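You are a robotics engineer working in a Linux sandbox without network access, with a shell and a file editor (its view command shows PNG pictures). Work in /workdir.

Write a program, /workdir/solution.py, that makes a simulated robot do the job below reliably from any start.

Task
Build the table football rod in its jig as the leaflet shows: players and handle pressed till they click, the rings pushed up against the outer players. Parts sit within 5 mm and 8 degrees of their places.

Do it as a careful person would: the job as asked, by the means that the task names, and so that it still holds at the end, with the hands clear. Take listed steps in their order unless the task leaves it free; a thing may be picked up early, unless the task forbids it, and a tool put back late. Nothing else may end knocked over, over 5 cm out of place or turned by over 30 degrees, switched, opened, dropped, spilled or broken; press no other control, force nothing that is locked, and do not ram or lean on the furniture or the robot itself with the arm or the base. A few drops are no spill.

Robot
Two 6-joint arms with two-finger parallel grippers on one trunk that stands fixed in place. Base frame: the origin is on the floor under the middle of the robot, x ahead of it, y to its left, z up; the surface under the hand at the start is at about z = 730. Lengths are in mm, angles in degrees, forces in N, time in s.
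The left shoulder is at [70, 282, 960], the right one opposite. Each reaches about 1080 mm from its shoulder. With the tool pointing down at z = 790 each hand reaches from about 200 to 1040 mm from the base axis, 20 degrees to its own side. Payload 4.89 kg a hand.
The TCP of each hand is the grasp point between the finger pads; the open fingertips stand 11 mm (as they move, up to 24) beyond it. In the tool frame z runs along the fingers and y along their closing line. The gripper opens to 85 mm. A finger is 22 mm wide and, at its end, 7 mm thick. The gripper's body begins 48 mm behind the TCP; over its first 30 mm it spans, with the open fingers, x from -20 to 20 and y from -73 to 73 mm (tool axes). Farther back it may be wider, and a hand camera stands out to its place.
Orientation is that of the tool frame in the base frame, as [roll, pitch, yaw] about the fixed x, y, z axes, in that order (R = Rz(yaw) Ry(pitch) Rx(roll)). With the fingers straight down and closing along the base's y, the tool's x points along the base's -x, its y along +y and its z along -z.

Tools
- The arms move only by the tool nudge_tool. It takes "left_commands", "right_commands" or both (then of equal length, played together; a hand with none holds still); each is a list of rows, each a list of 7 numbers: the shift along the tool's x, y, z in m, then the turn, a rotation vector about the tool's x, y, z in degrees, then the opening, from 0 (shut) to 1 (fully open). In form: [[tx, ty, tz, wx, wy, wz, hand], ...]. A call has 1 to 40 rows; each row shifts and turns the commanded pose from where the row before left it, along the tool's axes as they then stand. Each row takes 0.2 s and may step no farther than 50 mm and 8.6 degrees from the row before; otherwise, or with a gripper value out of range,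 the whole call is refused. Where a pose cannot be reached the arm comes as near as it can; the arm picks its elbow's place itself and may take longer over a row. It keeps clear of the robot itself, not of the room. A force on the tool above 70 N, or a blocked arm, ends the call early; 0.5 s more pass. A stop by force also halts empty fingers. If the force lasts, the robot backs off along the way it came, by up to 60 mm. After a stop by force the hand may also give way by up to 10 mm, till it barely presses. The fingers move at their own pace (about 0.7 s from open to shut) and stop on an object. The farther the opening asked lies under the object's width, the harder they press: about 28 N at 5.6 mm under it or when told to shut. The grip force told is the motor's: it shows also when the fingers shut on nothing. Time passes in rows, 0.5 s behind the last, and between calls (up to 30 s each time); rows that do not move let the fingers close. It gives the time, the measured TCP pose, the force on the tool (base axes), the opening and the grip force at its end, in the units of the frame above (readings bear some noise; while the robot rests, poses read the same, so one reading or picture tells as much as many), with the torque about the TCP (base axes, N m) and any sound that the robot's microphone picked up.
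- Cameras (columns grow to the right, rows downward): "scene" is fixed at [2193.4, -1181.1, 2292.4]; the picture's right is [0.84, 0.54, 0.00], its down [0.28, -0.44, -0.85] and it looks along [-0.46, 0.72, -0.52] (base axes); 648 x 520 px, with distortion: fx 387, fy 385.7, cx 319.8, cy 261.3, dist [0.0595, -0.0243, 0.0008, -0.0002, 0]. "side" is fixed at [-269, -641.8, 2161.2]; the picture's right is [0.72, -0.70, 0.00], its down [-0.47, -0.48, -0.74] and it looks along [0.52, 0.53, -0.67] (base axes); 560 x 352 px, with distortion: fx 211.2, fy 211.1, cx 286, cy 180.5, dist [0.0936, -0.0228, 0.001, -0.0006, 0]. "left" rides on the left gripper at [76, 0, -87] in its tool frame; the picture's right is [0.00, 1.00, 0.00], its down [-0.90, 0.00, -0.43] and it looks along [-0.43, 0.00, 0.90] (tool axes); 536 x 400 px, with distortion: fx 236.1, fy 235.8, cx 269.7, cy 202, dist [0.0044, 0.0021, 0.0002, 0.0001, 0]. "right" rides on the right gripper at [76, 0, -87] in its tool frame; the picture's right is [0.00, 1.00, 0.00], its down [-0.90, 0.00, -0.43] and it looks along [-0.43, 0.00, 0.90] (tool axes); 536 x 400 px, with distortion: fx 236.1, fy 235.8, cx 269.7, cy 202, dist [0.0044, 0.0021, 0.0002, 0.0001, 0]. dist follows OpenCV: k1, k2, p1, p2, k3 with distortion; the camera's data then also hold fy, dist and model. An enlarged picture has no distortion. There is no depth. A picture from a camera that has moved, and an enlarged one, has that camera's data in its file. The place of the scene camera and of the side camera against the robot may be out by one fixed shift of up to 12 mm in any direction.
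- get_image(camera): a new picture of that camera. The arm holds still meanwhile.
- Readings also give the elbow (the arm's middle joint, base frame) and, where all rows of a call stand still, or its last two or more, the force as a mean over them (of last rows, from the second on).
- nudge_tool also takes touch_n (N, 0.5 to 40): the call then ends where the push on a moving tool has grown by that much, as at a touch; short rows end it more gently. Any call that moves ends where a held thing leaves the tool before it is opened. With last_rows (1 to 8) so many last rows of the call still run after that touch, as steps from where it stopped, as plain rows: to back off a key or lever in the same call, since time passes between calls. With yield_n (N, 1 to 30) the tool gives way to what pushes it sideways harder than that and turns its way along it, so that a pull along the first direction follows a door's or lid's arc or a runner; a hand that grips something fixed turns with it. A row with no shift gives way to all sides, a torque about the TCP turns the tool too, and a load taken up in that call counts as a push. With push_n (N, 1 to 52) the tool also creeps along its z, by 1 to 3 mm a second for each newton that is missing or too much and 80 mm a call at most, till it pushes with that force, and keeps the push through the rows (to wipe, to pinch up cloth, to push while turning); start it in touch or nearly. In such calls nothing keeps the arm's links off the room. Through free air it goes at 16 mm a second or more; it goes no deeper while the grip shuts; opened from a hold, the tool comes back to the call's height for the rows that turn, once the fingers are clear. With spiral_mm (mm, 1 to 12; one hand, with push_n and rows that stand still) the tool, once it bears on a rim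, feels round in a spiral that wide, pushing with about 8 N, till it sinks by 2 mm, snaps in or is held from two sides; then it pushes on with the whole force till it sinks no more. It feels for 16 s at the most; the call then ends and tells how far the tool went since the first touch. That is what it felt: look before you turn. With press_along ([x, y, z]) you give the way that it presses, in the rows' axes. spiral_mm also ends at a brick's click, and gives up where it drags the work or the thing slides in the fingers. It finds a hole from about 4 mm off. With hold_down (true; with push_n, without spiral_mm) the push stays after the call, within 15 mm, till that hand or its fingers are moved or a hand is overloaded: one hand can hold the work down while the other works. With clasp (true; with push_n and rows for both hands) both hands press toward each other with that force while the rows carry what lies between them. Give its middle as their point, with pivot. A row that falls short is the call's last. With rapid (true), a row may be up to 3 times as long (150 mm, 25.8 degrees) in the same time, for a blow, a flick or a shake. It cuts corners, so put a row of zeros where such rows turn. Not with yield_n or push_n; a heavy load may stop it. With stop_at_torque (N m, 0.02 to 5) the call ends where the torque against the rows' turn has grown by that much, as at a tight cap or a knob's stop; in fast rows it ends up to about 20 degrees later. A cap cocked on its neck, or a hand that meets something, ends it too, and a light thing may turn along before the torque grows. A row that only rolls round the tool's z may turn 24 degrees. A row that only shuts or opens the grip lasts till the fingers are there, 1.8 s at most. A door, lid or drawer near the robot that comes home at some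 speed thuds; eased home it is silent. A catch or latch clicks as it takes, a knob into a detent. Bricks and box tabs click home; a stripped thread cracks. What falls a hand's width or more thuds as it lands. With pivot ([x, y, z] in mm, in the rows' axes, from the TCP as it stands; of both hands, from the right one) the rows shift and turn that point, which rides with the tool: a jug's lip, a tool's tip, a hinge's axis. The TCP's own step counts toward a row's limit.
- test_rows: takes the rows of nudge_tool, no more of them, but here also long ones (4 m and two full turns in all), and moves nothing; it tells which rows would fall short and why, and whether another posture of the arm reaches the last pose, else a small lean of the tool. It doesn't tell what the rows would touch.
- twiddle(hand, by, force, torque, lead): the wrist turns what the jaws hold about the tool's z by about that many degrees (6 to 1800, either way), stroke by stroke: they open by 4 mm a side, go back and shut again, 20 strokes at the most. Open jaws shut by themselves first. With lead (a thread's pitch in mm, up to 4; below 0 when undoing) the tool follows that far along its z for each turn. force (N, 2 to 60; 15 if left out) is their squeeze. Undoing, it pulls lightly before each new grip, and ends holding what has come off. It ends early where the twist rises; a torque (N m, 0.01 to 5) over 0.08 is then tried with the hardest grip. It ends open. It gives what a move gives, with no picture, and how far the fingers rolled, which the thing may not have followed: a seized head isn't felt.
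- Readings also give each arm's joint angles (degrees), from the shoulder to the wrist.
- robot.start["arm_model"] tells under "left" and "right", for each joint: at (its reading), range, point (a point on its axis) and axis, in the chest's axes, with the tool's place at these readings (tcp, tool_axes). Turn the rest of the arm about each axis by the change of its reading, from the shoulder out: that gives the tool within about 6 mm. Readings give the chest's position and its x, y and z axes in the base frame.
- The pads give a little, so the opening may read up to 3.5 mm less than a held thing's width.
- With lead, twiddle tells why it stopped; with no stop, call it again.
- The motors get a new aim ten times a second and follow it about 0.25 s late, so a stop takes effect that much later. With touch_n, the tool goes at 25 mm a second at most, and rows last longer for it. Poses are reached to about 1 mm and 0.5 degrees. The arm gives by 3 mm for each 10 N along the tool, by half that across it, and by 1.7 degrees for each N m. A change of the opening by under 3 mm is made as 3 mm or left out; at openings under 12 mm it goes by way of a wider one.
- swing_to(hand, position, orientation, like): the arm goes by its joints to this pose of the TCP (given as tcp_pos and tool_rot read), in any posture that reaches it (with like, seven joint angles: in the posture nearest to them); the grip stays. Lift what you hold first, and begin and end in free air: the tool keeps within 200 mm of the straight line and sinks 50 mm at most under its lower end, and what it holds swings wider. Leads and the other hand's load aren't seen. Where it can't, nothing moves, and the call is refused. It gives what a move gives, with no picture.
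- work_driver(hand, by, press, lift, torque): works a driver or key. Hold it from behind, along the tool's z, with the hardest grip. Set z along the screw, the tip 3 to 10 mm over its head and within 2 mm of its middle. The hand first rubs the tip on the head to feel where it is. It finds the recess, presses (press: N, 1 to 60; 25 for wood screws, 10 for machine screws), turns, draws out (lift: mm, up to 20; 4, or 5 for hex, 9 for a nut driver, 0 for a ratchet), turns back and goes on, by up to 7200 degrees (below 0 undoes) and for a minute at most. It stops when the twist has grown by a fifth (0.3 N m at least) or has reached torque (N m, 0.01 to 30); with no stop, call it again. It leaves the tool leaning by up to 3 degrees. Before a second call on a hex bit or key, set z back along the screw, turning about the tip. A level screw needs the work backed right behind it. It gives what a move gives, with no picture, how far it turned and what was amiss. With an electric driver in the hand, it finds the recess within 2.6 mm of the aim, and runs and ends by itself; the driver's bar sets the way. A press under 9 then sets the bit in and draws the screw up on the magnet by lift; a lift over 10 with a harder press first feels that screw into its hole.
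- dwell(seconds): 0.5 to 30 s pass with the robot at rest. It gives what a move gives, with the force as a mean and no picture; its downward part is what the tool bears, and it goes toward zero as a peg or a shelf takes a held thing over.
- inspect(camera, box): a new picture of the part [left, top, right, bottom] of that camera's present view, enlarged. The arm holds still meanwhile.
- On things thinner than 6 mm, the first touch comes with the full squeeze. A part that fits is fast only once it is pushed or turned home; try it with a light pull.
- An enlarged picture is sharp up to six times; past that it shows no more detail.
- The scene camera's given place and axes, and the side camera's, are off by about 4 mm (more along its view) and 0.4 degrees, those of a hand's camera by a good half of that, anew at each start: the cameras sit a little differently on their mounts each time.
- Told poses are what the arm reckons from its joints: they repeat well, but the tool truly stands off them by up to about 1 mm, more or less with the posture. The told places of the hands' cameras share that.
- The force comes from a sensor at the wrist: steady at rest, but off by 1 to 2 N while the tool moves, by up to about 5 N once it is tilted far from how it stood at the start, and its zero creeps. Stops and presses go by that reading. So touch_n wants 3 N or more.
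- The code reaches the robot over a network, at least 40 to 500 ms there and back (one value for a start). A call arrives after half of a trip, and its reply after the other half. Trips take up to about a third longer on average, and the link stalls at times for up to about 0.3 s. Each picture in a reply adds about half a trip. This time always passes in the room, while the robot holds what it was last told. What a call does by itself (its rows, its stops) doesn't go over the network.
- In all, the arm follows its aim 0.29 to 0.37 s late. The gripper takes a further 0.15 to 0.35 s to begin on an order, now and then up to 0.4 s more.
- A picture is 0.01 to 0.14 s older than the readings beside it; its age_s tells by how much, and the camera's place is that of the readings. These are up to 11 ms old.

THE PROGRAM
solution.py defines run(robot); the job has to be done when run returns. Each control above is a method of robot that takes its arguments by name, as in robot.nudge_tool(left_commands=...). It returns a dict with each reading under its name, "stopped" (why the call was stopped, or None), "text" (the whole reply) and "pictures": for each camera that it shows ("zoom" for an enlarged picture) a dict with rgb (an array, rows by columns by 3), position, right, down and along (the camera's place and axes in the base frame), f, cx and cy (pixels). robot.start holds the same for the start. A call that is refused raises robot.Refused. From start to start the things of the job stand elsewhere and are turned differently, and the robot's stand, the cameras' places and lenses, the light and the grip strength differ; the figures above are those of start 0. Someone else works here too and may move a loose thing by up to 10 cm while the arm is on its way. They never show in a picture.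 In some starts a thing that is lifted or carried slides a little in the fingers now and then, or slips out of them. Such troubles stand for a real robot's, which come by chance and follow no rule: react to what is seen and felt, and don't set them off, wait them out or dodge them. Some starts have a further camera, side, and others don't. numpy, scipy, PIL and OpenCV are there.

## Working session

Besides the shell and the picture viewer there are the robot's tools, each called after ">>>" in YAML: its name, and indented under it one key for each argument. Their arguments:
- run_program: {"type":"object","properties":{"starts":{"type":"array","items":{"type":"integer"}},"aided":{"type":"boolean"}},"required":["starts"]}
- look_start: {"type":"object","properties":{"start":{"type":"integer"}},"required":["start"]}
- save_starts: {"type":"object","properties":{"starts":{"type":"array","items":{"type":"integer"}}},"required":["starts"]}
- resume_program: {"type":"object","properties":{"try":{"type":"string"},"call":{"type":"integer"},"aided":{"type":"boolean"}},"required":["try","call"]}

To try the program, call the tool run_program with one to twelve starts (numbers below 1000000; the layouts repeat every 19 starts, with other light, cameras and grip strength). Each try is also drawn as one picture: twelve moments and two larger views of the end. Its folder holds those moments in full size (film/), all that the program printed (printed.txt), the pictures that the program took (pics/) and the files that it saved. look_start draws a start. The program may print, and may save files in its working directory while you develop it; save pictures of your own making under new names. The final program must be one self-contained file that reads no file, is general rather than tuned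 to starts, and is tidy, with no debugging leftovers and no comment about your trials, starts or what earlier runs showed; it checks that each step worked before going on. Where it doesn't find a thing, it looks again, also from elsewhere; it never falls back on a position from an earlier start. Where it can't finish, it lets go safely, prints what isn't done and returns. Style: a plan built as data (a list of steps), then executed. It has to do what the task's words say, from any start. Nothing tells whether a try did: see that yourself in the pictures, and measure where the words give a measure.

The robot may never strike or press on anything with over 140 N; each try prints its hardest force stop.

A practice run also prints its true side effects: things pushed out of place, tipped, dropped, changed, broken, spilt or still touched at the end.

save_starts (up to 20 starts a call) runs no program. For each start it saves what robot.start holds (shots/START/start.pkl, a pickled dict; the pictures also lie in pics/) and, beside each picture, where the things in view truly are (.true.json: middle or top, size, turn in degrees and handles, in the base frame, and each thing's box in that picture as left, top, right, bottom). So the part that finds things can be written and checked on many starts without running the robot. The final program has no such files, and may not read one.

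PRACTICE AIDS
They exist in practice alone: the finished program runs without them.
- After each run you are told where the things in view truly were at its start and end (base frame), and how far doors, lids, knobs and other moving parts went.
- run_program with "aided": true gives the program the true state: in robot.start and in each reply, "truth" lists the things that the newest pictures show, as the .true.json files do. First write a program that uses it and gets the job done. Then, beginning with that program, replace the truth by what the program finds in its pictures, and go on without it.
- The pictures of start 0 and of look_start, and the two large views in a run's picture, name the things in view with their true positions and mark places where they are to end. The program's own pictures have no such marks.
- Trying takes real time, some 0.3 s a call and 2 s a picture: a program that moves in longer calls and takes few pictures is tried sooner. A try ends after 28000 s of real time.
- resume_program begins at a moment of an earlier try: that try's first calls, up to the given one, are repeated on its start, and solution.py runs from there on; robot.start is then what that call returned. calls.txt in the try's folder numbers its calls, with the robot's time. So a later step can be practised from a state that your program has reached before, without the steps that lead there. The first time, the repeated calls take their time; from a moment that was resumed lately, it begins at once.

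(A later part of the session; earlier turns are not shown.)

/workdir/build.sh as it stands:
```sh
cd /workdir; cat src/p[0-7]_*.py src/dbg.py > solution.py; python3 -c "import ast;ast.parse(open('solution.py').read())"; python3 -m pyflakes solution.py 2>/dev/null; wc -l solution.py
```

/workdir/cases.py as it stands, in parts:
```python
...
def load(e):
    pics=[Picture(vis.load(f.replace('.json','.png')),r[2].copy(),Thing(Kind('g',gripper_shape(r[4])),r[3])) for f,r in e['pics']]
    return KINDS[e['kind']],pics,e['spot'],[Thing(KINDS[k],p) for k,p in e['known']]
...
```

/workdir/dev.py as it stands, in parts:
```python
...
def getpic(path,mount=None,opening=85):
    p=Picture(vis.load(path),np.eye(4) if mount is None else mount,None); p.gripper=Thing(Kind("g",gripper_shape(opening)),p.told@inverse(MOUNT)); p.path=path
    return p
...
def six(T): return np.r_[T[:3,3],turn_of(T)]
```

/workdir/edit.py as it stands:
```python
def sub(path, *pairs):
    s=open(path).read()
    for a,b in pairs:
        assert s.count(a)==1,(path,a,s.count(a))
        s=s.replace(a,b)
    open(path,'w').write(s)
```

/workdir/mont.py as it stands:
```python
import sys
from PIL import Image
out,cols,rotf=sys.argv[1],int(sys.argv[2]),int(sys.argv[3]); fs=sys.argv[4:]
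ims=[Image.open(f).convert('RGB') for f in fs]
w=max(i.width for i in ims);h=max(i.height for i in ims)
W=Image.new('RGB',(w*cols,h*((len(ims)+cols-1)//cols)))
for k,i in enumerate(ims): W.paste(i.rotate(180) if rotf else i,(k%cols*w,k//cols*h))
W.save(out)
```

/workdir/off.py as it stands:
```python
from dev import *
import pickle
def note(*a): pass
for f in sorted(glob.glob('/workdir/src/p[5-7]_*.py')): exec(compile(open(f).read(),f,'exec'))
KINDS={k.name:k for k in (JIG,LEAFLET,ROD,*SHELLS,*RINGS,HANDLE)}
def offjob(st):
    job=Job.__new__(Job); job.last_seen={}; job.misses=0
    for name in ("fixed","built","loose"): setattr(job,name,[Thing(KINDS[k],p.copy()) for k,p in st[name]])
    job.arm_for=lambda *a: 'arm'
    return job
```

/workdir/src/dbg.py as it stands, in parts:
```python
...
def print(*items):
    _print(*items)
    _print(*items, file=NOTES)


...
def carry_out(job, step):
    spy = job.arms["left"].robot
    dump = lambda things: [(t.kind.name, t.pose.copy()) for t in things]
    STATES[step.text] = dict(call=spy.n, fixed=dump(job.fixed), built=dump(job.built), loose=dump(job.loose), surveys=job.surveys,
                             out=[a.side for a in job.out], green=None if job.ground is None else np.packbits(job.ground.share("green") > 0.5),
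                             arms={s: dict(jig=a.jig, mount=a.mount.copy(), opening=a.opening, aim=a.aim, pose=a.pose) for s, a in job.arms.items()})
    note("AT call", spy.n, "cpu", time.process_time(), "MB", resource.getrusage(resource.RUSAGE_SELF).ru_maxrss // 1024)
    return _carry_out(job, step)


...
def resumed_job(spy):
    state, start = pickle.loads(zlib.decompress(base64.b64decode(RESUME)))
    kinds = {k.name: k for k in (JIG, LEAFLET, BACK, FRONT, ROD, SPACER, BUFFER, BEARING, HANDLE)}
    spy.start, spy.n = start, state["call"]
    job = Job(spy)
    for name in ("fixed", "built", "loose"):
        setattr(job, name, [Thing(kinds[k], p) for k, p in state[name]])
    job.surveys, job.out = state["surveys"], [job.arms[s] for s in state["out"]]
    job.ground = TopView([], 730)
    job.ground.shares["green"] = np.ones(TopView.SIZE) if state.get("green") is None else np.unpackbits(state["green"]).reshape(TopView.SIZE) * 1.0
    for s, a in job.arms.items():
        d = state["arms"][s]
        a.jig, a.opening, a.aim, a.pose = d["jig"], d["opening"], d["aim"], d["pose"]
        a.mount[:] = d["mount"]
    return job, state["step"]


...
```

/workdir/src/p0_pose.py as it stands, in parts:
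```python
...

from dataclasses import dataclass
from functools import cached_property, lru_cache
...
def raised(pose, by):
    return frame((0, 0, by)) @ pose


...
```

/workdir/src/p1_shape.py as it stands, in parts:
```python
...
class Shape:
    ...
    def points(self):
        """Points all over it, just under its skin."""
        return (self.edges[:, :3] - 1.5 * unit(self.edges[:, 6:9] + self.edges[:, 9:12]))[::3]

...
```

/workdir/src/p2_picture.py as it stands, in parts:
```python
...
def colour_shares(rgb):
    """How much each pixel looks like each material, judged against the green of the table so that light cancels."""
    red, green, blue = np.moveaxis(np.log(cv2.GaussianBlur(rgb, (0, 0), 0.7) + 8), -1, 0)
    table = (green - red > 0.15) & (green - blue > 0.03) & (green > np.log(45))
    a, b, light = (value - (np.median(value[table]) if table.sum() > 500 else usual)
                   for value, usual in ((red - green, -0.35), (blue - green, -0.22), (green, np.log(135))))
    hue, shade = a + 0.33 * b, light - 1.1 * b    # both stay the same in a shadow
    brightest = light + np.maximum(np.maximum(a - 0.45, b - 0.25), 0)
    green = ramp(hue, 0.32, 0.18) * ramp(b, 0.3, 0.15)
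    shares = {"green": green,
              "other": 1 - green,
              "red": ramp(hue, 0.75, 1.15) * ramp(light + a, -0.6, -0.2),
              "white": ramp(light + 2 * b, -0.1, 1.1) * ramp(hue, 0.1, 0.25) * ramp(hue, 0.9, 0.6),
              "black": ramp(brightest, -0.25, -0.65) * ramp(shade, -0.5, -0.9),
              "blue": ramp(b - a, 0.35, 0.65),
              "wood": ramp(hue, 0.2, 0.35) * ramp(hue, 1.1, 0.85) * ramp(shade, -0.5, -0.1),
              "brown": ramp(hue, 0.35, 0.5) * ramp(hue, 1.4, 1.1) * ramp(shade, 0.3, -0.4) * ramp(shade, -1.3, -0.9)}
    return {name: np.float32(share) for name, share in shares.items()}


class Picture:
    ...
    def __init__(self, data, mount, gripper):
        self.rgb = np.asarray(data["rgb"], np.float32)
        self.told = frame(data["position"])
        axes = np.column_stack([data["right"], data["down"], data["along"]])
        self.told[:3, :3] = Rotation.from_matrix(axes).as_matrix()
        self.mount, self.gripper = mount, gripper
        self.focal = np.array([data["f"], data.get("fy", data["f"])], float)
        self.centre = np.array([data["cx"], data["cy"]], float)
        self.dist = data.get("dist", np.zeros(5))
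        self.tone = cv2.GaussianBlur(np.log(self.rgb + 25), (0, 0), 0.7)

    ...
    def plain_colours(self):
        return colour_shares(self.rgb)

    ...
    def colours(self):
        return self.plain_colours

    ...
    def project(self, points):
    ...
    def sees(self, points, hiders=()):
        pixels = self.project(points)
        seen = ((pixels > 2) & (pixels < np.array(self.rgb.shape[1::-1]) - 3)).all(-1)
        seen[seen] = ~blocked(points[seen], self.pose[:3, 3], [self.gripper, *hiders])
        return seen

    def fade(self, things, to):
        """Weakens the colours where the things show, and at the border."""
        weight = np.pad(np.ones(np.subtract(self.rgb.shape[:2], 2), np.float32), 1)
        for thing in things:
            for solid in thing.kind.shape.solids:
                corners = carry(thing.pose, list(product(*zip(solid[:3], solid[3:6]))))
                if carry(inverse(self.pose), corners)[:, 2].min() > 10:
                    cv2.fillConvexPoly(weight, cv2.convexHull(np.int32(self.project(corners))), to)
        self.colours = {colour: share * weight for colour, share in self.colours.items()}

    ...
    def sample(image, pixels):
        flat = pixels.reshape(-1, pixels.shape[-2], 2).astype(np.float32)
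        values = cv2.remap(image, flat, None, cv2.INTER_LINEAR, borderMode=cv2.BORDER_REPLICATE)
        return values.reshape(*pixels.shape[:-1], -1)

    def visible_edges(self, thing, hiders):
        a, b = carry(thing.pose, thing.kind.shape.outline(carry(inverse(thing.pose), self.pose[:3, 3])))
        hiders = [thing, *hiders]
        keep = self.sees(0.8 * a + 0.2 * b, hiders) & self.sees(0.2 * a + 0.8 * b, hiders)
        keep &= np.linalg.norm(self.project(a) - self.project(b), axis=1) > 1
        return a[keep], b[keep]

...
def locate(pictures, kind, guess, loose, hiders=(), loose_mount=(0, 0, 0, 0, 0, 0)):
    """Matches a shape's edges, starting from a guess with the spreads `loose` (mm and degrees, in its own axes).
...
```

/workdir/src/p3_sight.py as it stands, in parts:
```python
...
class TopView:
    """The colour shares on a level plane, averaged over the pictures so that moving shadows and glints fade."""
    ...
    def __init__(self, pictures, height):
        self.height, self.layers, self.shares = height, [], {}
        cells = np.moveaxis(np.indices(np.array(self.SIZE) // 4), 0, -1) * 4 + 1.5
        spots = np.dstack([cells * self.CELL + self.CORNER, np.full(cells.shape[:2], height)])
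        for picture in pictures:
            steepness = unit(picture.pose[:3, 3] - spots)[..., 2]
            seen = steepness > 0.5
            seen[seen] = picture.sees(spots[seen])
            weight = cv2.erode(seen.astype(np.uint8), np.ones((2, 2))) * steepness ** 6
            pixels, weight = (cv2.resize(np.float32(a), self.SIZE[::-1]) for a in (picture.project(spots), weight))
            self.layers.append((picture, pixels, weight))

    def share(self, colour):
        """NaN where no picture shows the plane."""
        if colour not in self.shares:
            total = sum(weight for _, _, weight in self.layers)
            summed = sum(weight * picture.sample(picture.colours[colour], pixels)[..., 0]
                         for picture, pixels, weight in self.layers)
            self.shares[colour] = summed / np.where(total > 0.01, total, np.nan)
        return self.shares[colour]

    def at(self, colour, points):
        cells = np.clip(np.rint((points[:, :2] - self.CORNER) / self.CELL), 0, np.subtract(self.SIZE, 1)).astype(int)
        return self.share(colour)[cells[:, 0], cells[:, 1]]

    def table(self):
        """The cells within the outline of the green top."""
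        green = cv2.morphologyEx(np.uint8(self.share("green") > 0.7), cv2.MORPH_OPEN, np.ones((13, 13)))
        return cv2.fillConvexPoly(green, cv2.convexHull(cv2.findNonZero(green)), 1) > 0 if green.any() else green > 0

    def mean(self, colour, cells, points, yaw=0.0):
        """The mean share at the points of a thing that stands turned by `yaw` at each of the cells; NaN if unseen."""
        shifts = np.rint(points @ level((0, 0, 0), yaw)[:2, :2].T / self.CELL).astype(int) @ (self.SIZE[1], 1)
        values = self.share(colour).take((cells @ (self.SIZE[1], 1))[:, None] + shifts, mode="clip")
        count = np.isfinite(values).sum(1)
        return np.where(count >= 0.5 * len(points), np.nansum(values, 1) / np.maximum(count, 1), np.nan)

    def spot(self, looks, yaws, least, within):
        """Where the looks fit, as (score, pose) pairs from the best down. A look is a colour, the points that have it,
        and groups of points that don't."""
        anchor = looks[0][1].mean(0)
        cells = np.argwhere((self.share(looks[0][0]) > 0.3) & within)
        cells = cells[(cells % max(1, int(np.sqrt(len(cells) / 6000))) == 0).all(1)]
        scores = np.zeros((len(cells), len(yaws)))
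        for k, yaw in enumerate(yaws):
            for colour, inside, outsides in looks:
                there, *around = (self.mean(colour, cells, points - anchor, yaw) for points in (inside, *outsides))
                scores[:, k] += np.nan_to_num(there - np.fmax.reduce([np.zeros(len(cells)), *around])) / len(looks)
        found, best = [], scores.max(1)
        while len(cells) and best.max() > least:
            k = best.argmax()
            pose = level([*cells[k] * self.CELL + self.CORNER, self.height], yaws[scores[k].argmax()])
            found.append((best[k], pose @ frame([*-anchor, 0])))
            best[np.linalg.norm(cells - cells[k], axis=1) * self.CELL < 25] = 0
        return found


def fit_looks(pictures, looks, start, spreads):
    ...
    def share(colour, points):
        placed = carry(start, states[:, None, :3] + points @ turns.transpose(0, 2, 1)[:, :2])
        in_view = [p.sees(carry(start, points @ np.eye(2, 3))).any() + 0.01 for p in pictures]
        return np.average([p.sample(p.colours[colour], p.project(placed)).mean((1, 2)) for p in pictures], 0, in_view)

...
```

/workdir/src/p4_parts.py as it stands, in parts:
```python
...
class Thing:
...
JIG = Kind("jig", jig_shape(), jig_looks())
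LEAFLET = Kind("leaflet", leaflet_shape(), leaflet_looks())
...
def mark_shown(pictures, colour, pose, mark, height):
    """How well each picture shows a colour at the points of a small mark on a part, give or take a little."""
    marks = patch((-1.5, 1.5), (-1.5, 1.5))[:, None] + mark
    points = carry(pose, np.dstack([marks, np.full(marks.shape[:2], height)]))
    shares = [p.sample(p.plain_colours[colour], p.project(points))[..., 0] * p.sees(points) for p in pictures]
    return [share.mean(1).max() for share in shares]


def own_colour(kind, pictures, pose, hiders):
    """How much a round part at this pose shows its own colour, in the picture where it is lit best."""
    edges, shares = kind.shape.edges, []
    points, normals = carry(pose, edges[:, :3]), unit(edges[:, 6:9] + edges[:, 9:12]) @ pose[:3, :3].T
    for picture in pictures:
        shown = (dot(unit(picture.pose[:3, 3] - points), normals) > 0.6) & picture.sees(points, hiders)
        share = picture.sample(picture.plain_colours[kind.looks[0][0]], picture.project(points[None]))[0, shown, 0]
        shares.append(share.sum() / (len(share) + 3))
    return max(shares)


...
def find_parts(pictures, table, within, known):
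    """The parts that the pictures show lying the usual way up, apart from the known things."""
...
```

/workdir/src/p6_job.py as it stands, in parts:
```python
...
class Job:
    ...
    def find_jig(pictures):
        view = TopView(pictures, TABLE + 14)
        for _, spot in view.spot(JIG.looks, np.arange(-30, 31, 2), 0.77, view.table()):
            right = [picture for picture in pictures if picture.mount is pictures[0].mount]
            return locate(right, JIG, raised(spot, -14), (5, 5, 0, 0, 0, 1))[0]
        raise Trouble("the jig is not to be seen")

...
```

```bash
cd /workdir && cat > t30.py <<'E'
from off import *
import tracemalloc,resource
d=sys.argv[1]
fs=sorted(f for f in glob.glob(d+'/pics/0*.png') if not f.split('/')[-1].startswith('000') and 'zoom' not in f)[:14]
M={'left':np.eye(4),'right':np.eye(4)}
def rss(): return resource.getrusage(resource.RUSAGE_SELF).ru_maxrss//1024
print('base',rss())
tracemalloc.start()
def T(name,f):
    tracemalloc.reset_peak(); t=time.process_time(); o=f(); c,p=tracemalloc.get_traced_memory(); print(name,'now',c>>20,'peak',p>>20,'rss',rss(),'cpu %.1f'%(time.process_time()-t)); return o
P=T('pics',lambda:[getpic(f,M['left' if 'left' in f else 'right']) for f in fs])
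print([os.path.basename(f) for f in fs])
jig=T('find_jig',lambda:Job.find_jig(P[:6]))
jig=T('locate',lambda:locate([p for p in P[6:] if 'right' in p.path],JIG,jig,(2.5,2.5,2.5,.1,.1,.5),loose_mount=(2.5,2.5,2.5,.4,.4,.4)))
print(six(jig[0]),jig[1]); jig=raised(jig[0],729.7-jig[0][2,3])
g=T('ground',lambda:TopView(P,jig[2,3])); w=T('table',g.table)
s=T('leaflet',lambda:g.spot(LEAFLET.looks,np.arange(-20,21),.77,w))
known=[Thing(JIG,jig)]+[Thing(LEAFLET,p) for _,p in s[:1]]
L=T('parts',lambda:find_parts(P,jig[2,3],w,known))
for t in L: print(t.kind.name,six(t.pose))
E
export OMP_NUM_THREADS=1; python3 t30.py runs/047_start204
```

```text
base 86
pics now 69 peak 72 rss 159 cpu 0.2
['005_right.png', '008_right.png', '010_right.png', '013_right.png', '017_left.png', '019_left.png', '022_left.png', '024_left.png', '028_left.png', '031_left.png', '038_right.png', '041_right.png', '044_right.png', '047_right.png']
find_jig now 108 peak 201 rss 321 cpu 2.4
locate now 108 peak 163 rss 321 cpu 0.7
[505.65 -40.29 728.99  -0.02   0.01  -0.07] 0.8492359519004822
ground now 175 peak 178 rss 321 cpu 0.3
table now 229 peak 240 rss 336 cpu 0.2
leaflet now 232 peak 241 rss 344 cpu 0.7
parts now 232 peak 464 rss 575 cpu 18.1
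rod [682.04 -80.05 756.41  -0.    -0.   -90.62]
back shell [ 369.13 -278.35  729.09    0.      0.     75.49]
front shell [ 398.41 -435.36  729.57    0.      0.     66.31]
front shell [ 566.55  284.42  727.7    -0.     -0.   -154.73]
back shell [361.48 248.17 732.83   0.     0.   -76.45]
front shell [388.32 -41.71 731.08   0.     0.    97.61]
back shell [ 558.92 -460.47  729.72    0.      0.    -64.22]
buffer [ 622.43 -139.21  750.42    0.      0.     89.93]
buffer [622.85 -74.   749.72   0.     0.    90.05]
bearing [626.18   4.19 748.4    0.     0.    88.92]
spacer [621.53 147.89 749.25   0.     0.    90.63]
spacer [626.15  75.29 744.23   0.     0.    88.26]
handle [ 621.63 -255.69  750.07    0.      0.    -89.66]
```

```bash
cd /workdir && grep -n "colours\|\.share(\|\.rgb\|\.tone\|shares" src/p[0-7]_*.py src/dbg.py | grep -v '"""' && python3 - <<'E'
from edit import sub
sub('src/p2_picture.py',
('''    """How much each pixel looks like each material, judged against the green of the table so that light cancels."""
    red, green, blue = np.moveaxis(np.log(cv2.GaussianBlur(rgb, (0, 0), 0.7) + 8), -1, 0)
''','''    """How much each pixel looks like each material (0 to 255), judged against the table's green so light cancels."""
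    red, green, blue = np.moveaxis(np.log(cv2.GaussianBlur(np.float32(rgb), (0, 0), 0.7) + 8), -1, 0)
'''),
('''    return {name: np.float32(share) for name, share in shares.items()}''','''    return {name: np.uint8(255 * share + 0.5) for name, share in shares.items()}'''),
('''        self.rgb = np.asarray(data["rgb"], np.float32)''','''        self.rgb = np.asarray(data["rgb"])'''),
('''np.log(self.rgb + 25)''','''np.log(np.float32(self.rgb) + 25)'''),
('''{colour: share * weight for''','''{colour: np.uint8(share * weight) for'''),
('''    def visible_edges(''','''    def share(self, colour, pixels, plain=False):
        """How much the pixels show a colour (0 to 1); with `plain`, as before any fading."""
        return np.float32(self.sample((self.plain_colours if plain else self.colours)[colour], pixels)[..., 0]) / 255

    def visible_edges('''))
sub('src/p3_sight.py',
('''        self.height, self.layers, self.shares = height, [], {}
''','''        summed, total = defaultdict(float), 0.0
'''),
('''            self.layers.append((picture, pixels, weight))

    def share(self, colour):
        """NaN where no picture shows the plane."""
        if colour not in self.shares:
            total = sum(weight for _, _, weight in self.layers)
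            summed = sum(weight * picture.sample(picture.colours[colour], pixels)[..., 0]
                         for picture, pixels, weight in self.layers)
            self.shares[colour] = summed / np.where(total > 0.01, total, np.nan)
        return self.shares[colour]
''','''            total += weight
            for colour in picture.colours:
                summed[colour] += weight * picture.share(colour, pixels)
        total = np.where(total > 0.01, total, np.nan)    # NaN where no picture shows the plane
        self.height, self.shares = height, {colour: share / total for colour, share in summed.items()}
'''),
('self.share(colour)[cells','self.shares[colour][cells'),
('self.share("green") > 0.7','self.shares["green"] > 0.7'),
('self.share(colour).take','self.shares[colour].take'),
('self.share(looks[0][0])','self.shares[looks[0][0]]'),
('p.sample(p.colours[colour], p.project(placed)).mean((1, 2))','p.share(colour, p.project(placed)).mean(1)'))
sub('src/p4_parts.py',
('p.sample(p.plain_colours[colour], p.project(points))[..., 0] * p.sees(points)','p.share(colour, p.project(points), plain=True) * p.sees(points)'),
('picture.sample(picture.plain_colours[kind.looks[0][0]], picture.project(points[None]))[0, shown, 0]','picture.share(kind.looks[0][0], picture.project(points[None]), plain=True)[0, shown]'))
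sub('src/p0_pose.py',('from dataclasses import','from collections import defaultdict\nfrom dataclasses import'))
sub('src/dbg.py',('job.ground.share("green")','job.ground.shares["green"]'))
E
export OMP_NUM_THREADS=1; python3 t30.py runs/047_start204; grep -n "def load" -A8 vis.py
```

```text
src/p0_pose.py:4:colours in the hand cameras' pictures and measured by matching their edges. Lengths are in mm, angles in degrees and
src/p2_picture.py:7:def colour_shares(rgb):
src/p2_picture.py:16:    shares = {"green": green,
src/p2_picture.py:24:    return {name: np.float32(share) for name, share in shares.items()}
src/p2_picture.py:31:        self.rgb = np.asarray(data["rgb"], np.float32)
src/p2_picture.py:39:        self.tone = cv2.GaussianBlur(np.log(self.rgb + 25), (0, 0), 0.7)
src/p2_picture.py:42:    def plain_colours(self):
src/p2_picture.py:43:        return colour_shares(self.rgb)
src/p2_picture.py:46:    def colours(self):
src/p2_picture.py:47:        return self.plain_colours
src/p2_picture.py:65:        seen = ((pixels > 2) & (pixels < np.array(self.rgb.shape[1::-1]) - 3)).all(-1)
src/p2_picture.py:71:        weight = np.pad(np.ones(np.subtract(self.rgb.shape[:2], 2), np.float32), 1)
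src/p2_picture.py:77:        self.colours = {colour: share * weight for colour, share in self.colours.items()}
src/p2_picture.py:101:        step = (self.sample(self.tone, grid + reach) - self.sample(self.tone, grid - reach)).mean(1)
src/p3_sight.py:1:# ------------------------------------------------------------------ spotting things by their colours
src/p3_sight.py:9:        self.height, self.layers, self.shares = height, [], {}
src/p3_sight.py:22:        if colour not in self.shares:
src/p3_sight.py:24:            summed = sum(weight * picture.sample(picture.colours[colour], pixels)[..., 0]
src/p3_sight.py:26:            self.shares[colour] = summed / np.where(total > 0.01, total, np.nan)
src/p3_sight.py:27:        return self.shares[colour]
src/p3_sight.py:31:        return self.share(colour)[cells[:, 0], cells[:, 1]]
src/p3_sight.py:35:        green = cv2.morphologyEx(np.uint8(self.share("green") > 0.7), cv2.MORPH_OPEN, np.ones((13, 13)))
src/p3_sight.py:41:        values = self.share(colour).take((cells @ (self.SIZE[1], 1))[:, None] + shifts, mode="clip")
src/p3_sight.py:49:        cells = np.argwhere((self.share(looks[0][0]) > 0.3) & within)
src/p3_sight.py:72:        return np.average([p.sample(p.colours[colour], p.project(placed)).mean((1, 2)) for p in pictures], 0, in_view)
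src/p4_parts.py:67:    shares = [p.sample(p.plain_colours[colour], p.project(points))[..., 0] * p.sees(points) for p in pictures]
src/p4_parts.py:68:    return [share.mean(1).max() for share in shares]
src/p4_parts.py:73:    edges, shares = kind.shape.edges, []
src/p4_parts.py:77:        share = picture.sample(picture.plain_colours[kind.looks[0][0]], picture.project(points[None]))[0, shown, 0]
src/p4_parts.py:78:        shares.append(share.sum() / (len(share) + 3))
src/p4_parts.py:79:    return max(shares)
src/p5_arm.py:40:            middle = np.clip(self.camera.project(point), half, self.camera.rgb.shape[1::-1] - half)
src/dbg.py:36:                             out=[a.side for a in job.out], green=None if job.ground is None else np.packbits(job.ground.share("green") > 0.5),
src/dbg.py:79:    job.ground.shares["green"] = np.ones(TopView.SIZE) if state.get("green") is None else np.unpackbits(state["green"]).reshape(TopView.SIZE) * 1.0
base 85
pics now 43 peak 45 rss 137 cpu 0.3
['005_right.png', '008_right.png', '010_right.png', '013_right.png', '017_left.png', '019_left.png', '022_left.png', '024_left.png', '028_left.png', '031_left.png', '038_right.png', '041_right.png', '044_right.png', '047_right.png']
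find_jig now 53 peak 126 rss 265 cpu 2.7
locate now 53 peak 108 rss 265 cpu 0.7
[505.65 -40.29 728.99  -0.02   0.01  -0.07] 0.8492359519004822
ground now 79 peak 102 rss 265 cpu 1.0
table now 79 peak 80 rss 265 cpu 0.0
leaflet now 79 peak 88 rss 265 cpu 0.6
parts now 79 peak 140 rss 265 cpu 18.2
rod [682.04 -80.05 756.41  -0.    -0.   -90.62]
back shell [ 369.13 -278.35  729.09    0.      0.     75.49]
front shell [ 398.41 -435.36  729.57    0.      0.     66.31]
front shell [ 566.55  284.42  727.7    -0.     -0.   -154.73]
back shell [361.48 248.17 732.83   0.     0.   -76.45]
front shell [388.32 -41.71 731.08   0.     0.    97.61]
back shell [ 558.92 -460.47  729.72    0.      0.    -64.22]
buffer [ 622.43 -139.21  750.42    0.      0.     89.93]
buffer [622.85 -74.   749.72   0.     0.    90.05]
bearing [626.18   4.19 748.4    0.     0.    88.92]
spacer [621.53 147.89 749.25   0.     0.    90.63]
spacer [626.15  75.29 744.23   0.     0.    88.26]
handle [ 621.63 -255.69  750.07    0.      0.    -89.66]
3:def load(path):
4-    c=json.load(open(path.replace('.png','.json')))
5-    c={k:(np.array(v,float) if isinstance(v,list) else v) for k,v in c.items()}
6-    c['rgb']=np.array(Image.open(path).convert('RGB'))
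7-    return c
8-def proj(c,P):
9-    d=np.asarray(P,float)-c['position']
10-    z=d@c['along']; x=d@c['right']/z; y=d@c['down']/z
11-    if 'dist' in c:
```

```bash
cd /workdir && ls runs/047_start203/pics | grep png | tr '\n' ' '; echo; python3 - <<'E'
import json,glob,os
for f in sorted(glob.glob('runs/047_start203/pics/*.json')):
    j=json.load(open(f)); n=os.path.basename(f)
    if 'true' in n: continue
    if 170<int(n[:3])<480: print(n,[round(x) for x in j['position']],[round(x,2) for x in j['along']])
E
```

```text
000_left.png 000_right.png 000_scene.png 000_side.png 005_right.png 007_right.png 010_right.png 012_right.png 016_left.png 019_left.png 022_left.png 024_left.png 028_left.png 031_left.png 038_right.png 041_right.png 044_right.png 047_right.png 056_zoom.png 060_zoom.png 068_left.png 069_zoom.png 076_zoom.png 082_zoom.png 086_zoom.png 094_right.png 095_zoom.png 101_zoom.png 106_zoom.png 109_zoom.png 117_right.png 118_zoom.png 125_zoom.png 128_zoom.png 132_zoom.png 140_right.png 141_zoom.png 147_right.png 152_zoom.png 155_zoom.png 163_left.png 164_zoom.png 169_left.png 170_zoom.png 177_zoom.png 196_zoom.png 200_zoom.png 213_zoom.png 215_zoom.png 217_zoom.png 221_zoom.png 223_zoom.png 225_zoom.png 229_zoom.png 232_zoom.png 239_right.png 240_zoom.png 246_right.png 247_zoom.png 252_right.png 253_zoom.png 258_right.png 259_zoom.png 264_right.png 265_zoom.png 271_right.png 272_zoom.png 277_right.png 278_zoom.png 283_right.png 284_zoom.png 290_right.png 291_zoom.png 296_right.png 297_zoom.png 310_zoom.png 312_zoom.png 314_zoom.png 318_zoom.png 321_zoom.png 328_right.png 329_zoom.png 334_right.png 335_zoom.png 342_right.png 343_zoom.png 348_right.png 349_zoom.png 354_right.png 355_zoom.png 360_right.png 361_zoom.png 367_right.png 368_zoom.png 373_right.png 374_zoom.png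 379_right.png 380_zoom.png 385_right.png 386_zoom.png 399_zoom.png 401_zoom.png 403_zoom.png 406_zoom.png 410_zoom.png 417_right.png 418_zoom.png 424_zoom.png 443_zoom.png 446_zoom.png 453_right.png 454_zoom.png 461_zoom.png 480_zoom.png 483_zoom.png 491_zoom.png 497_left.png 500_zoom.png 503_zoom.png 512_zoom.png 515_zoom.png 519_left.png 523_zoom.png 526_zoom.png 533_zoom.png 540_right.png 543_zoom.png 546_zoom.png 554_zoom.png 557_zoom.png 562_right.png 565_zoom.png 568_zoom.png 575_zoom.png 581_right.png 584_zoom.png 587_zoom.png 595_zoom.png 599_zoom.png 603_zoom.png 609_right.png 611_right.png 623_right.png 626_right.png 630_left.png 637_left.png 
177_zoom.json [407, 148, 931] [0.49, 0.0, -0.87]
196_zoom.json [413, -80, 924] [-0.17, 0.4, -0.9]
200_zoom.json [414, -79, 875] [-0.17, 0.4, -0.9]
213_zoom.json [368, 37, 947] [0.43, 0.0, -0.9]
215_zoom.json [432, -38, 975] [-0.17, -0.0, -0.99]
217_zoom.json [368, -114, 946] [0.43, 0.0, -0.9]
221_zoom.json [326, 74, 946] [0.43, 0.0, -0.9]
223_zoom.json [391, 0, 974] [-0.17, -0.0, -0.99]
225_zoom.json [327, -76, 947] [0.43, 0.0, -0.9]
229_zoom.json [340, -104, 917] [0.29, 0.45, -0.85]
232_zoom.json [339, -104, 870] [0.29, 0.45, -0.85]
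239_right.json [396, -82, 911] [0.43, -0.0, -0.9]
240_zoom.json [395, -82, 912] [0.43, -0.0, -0.9]
246_right.json [398, -83, 912] [0.42, 0.0, -0.91]
247_zoom.json [398, -83, 912] [0.42, 0.0, -0.91]
252_right.json [397, -82, 913] [0.42, -0.0, -0.91]
253_zoom.json [397, -82, 913] [0.42, -0.0, -0.91]
258_right.json [397, -82, 912] [0.42, -0.0, -0.91]
259_zoom.json [397, -82, 912] [0.42, -0.0, -0.91]
264_right.json [399, -83, 913] [0.41, 0.01, -0.91]
265_zoom.json [399, -83, 913] [0.41, 0.01, -0.91]
271_right.json [398, -81, 914] [0.41, -0.01, -0.91]
272_zoom.json [398, -81, 914] [0.41, -0.01, -0.91]
277_right.json [400, -83, 914] [0.4, -0.0, -0.92]
278_zoom.json [400, -83, 914] [0.4, -0.0, -0.92]
283_right.json [400, -82, 914] [0.4, -0.0, -0.92]
284_zoom.json [400, -82, 914] [0.4, -0.0, -0.92]
290_right.json [400, -82, 914] [0.4, -0.01, -0.92]
291_zoom.json [400, -82, 914] [0.4, -0.01, -0.92]
296_right.json [399, -83, 914] [0.4, -0.0, -0.92]
297_zoom.json [399, -83, 914] [0.4, -0.0, -0.92]
310_zoom.json [326, 77, 947] [0.43, -0.0, -0.9]
312_zoom.json [389, 1, 974] [-0.16, 0.0, -0.99]
314_zoom.json [325, -74, 946] [0.43, -0.0, -0.9]
318_zoom.json [338, -103, 916] [0.3, 0.45, -0.84]
321_zoom.json [339, -102, 870] [0.29, 0.45, -0.85]
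328_right.json [396, -82, 912] [0.43, -0.0, -0.9]
329_zoom.json [396, -83, 912] [0.43, -0.0, -0.9]
334_right.json [397, -83, 912] [0.42, -0.0, -0.91]
335_zoom.json [397, -83, 912] [0.42, -0.0, -0.91]
342_right.json [396, -83, 911] [0.43, -0.0, -0.9]
343_zoom.json [396, -83, 911] [0.43, -0.0, -0.9]
348_right.json [396, -83, 911] [0.44, -0.0, -0.9]
349_zoom.json [396, -83, 911] [0.44, 0.0, -0.9]
354_right.json [395, -84, 910] [0.44, 0.0, -0.9]
355_zoom.json [395, -84, 910] [0.44, 0.0, -0.9]
360_right.json [399, -84, 915] [0.4, 0.0, -0.92]
361_zoom.json [399, -84, 915] [0.4, 0.0, -0.92]
367_right.json [398, -81, 915] [0.4, -0.01, -0.92]
368_zoom.json [398, -81, 915] [0.4, -0.01, -0.92]
373_right.json [399, -82, 915] [0.4, -0.01, -0.92]
374_zoom.json [399, -82, 915] [0.4, -0.01, -0.92]
379_right.json [399, -82, 914] [0.41, 0.0, -0.91]
380_zoom.json [399, -82, 914] [0.41, 0.0, -0.91]
385_right.json [401, -81, 916] [0.39, -0.01, -0.92]
386_zoom.json [401, -81, 916] [0.39, -0.01, -0.92]
399_zoom.json [325, 78, 946] [0.43, -0.0, -0.9]
401_zoom.json [390, 3, 975] [-0.17, -0.0, -0.99]
403_zoom.json [326, -73, 947] [0.43, -0.0, -0.9]
406_zoom.json [331, -70, 919] [0.43, 0.34, -0.84]
410_zoom.json [329, -70, 871] [0.43, 0.34, -0.84]
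417_right.json [414, -82, 912] [0.43, -0.0, -0.9]
418_zoom.json [414, -82, 912] [0.43, -0.0, -0.9]
424_zoom.json [416, -41, 935] [0.42, 0.0, -0.91]
443_zoom.json [496, -365, 922] [-0.38, 0.2, -0.9]
446_zoom.json [495, -363, 875] [-0.38, 0.2, -0.9]
453_right.json [486, -189, 911] [0.43, -0.0, -0.9]
454_zoom.json [486, -189, 911] [0.43, -0.0, -0.9]
461_zoom.json [492, -231, 938] [0.39, -0.0, -0.92]
```

View /workdir/runs/047_start203/film.png

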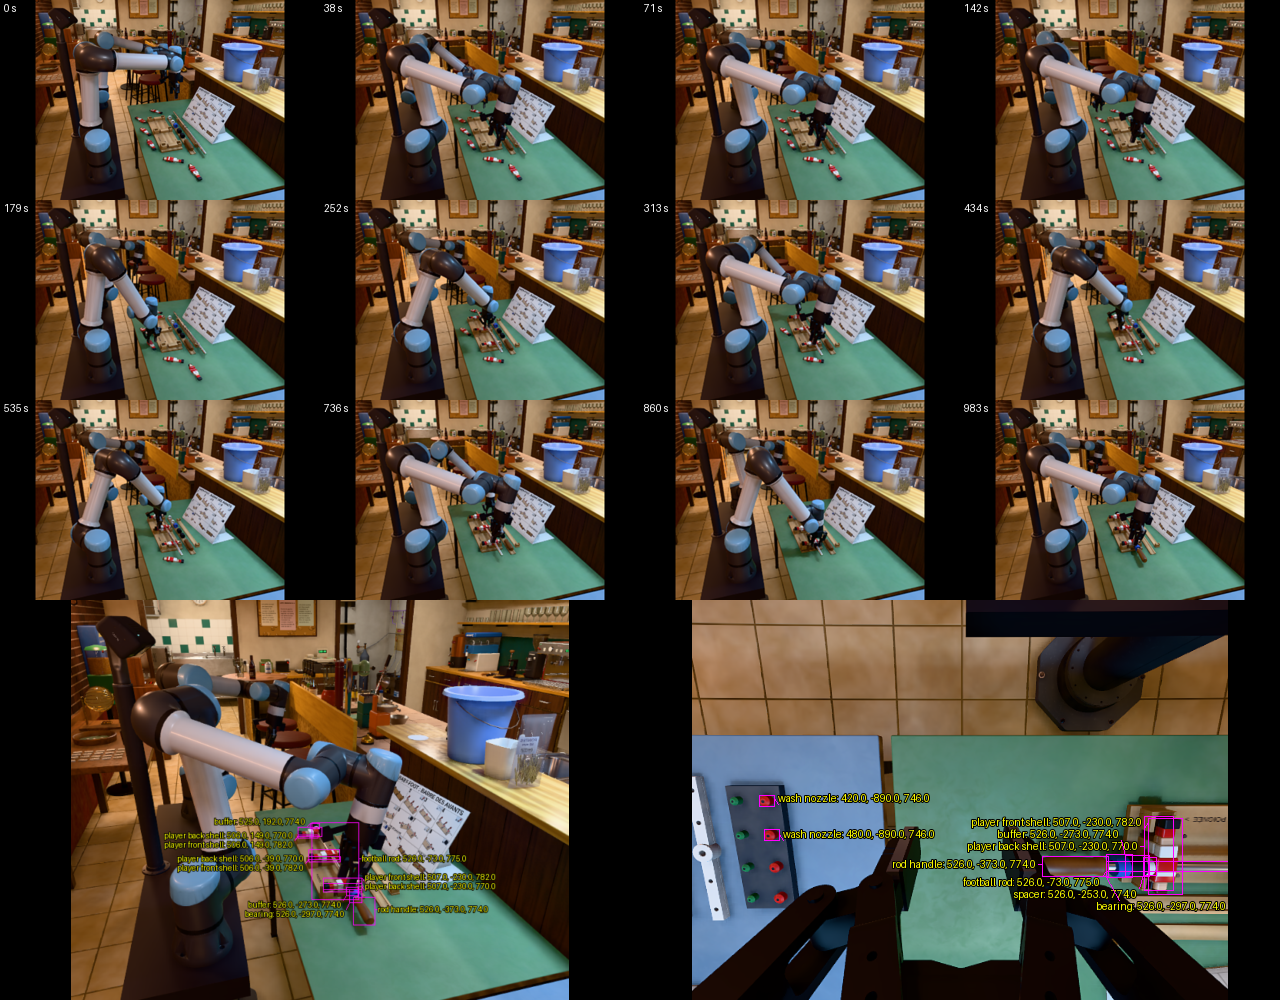

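```bash
cd /workdir && P=runs/047_start203/pics; python3 mont.py v/a.png 3 0 $P/232_zoom.png $P/239_right.png $P/240_zoom.png $P/296_right.png $P/297_zoom.png $P/418_zoom.png; grep -l "hold (-34" runs/*/notes.txt; grep -h -A6 "hold (-34" runs/*/notes.txt | head -30
```

```text
runs/038_start104/notes.txt
grasp right (505.0 -361.9 756.6 | -176.4 35.7 0.2) 20.80 hold (-34.0 0.0 26.5 | 0.0 180.0 0.0) 2.00
      TRUE player front shell [456.0, -138.0, 805.0] -90.00 0 [798.0, 813.0]
load front shell (0.1 0.1 -0.0 | -0.0 0.0 -0.3) 0.88 wide (0.5 0.1 -0.3 | 0.0 -0.6 -0.3) 0.86
target (0.2 -0.2 0.1 | -0.0 -0.0 0.0) 0.82
seat (-0.4 -0.1 -1.4 | 0.1 -0.2 -0.0) [1.5 0.6 0.6]
      TRUE player front shell [456.0, -180.0, 783.0] -90.00 1 [775.0, 791.0]
confirm front shell (0.4 0.1 1.7 | -0.0 -0.6 0.3) 1.02
```

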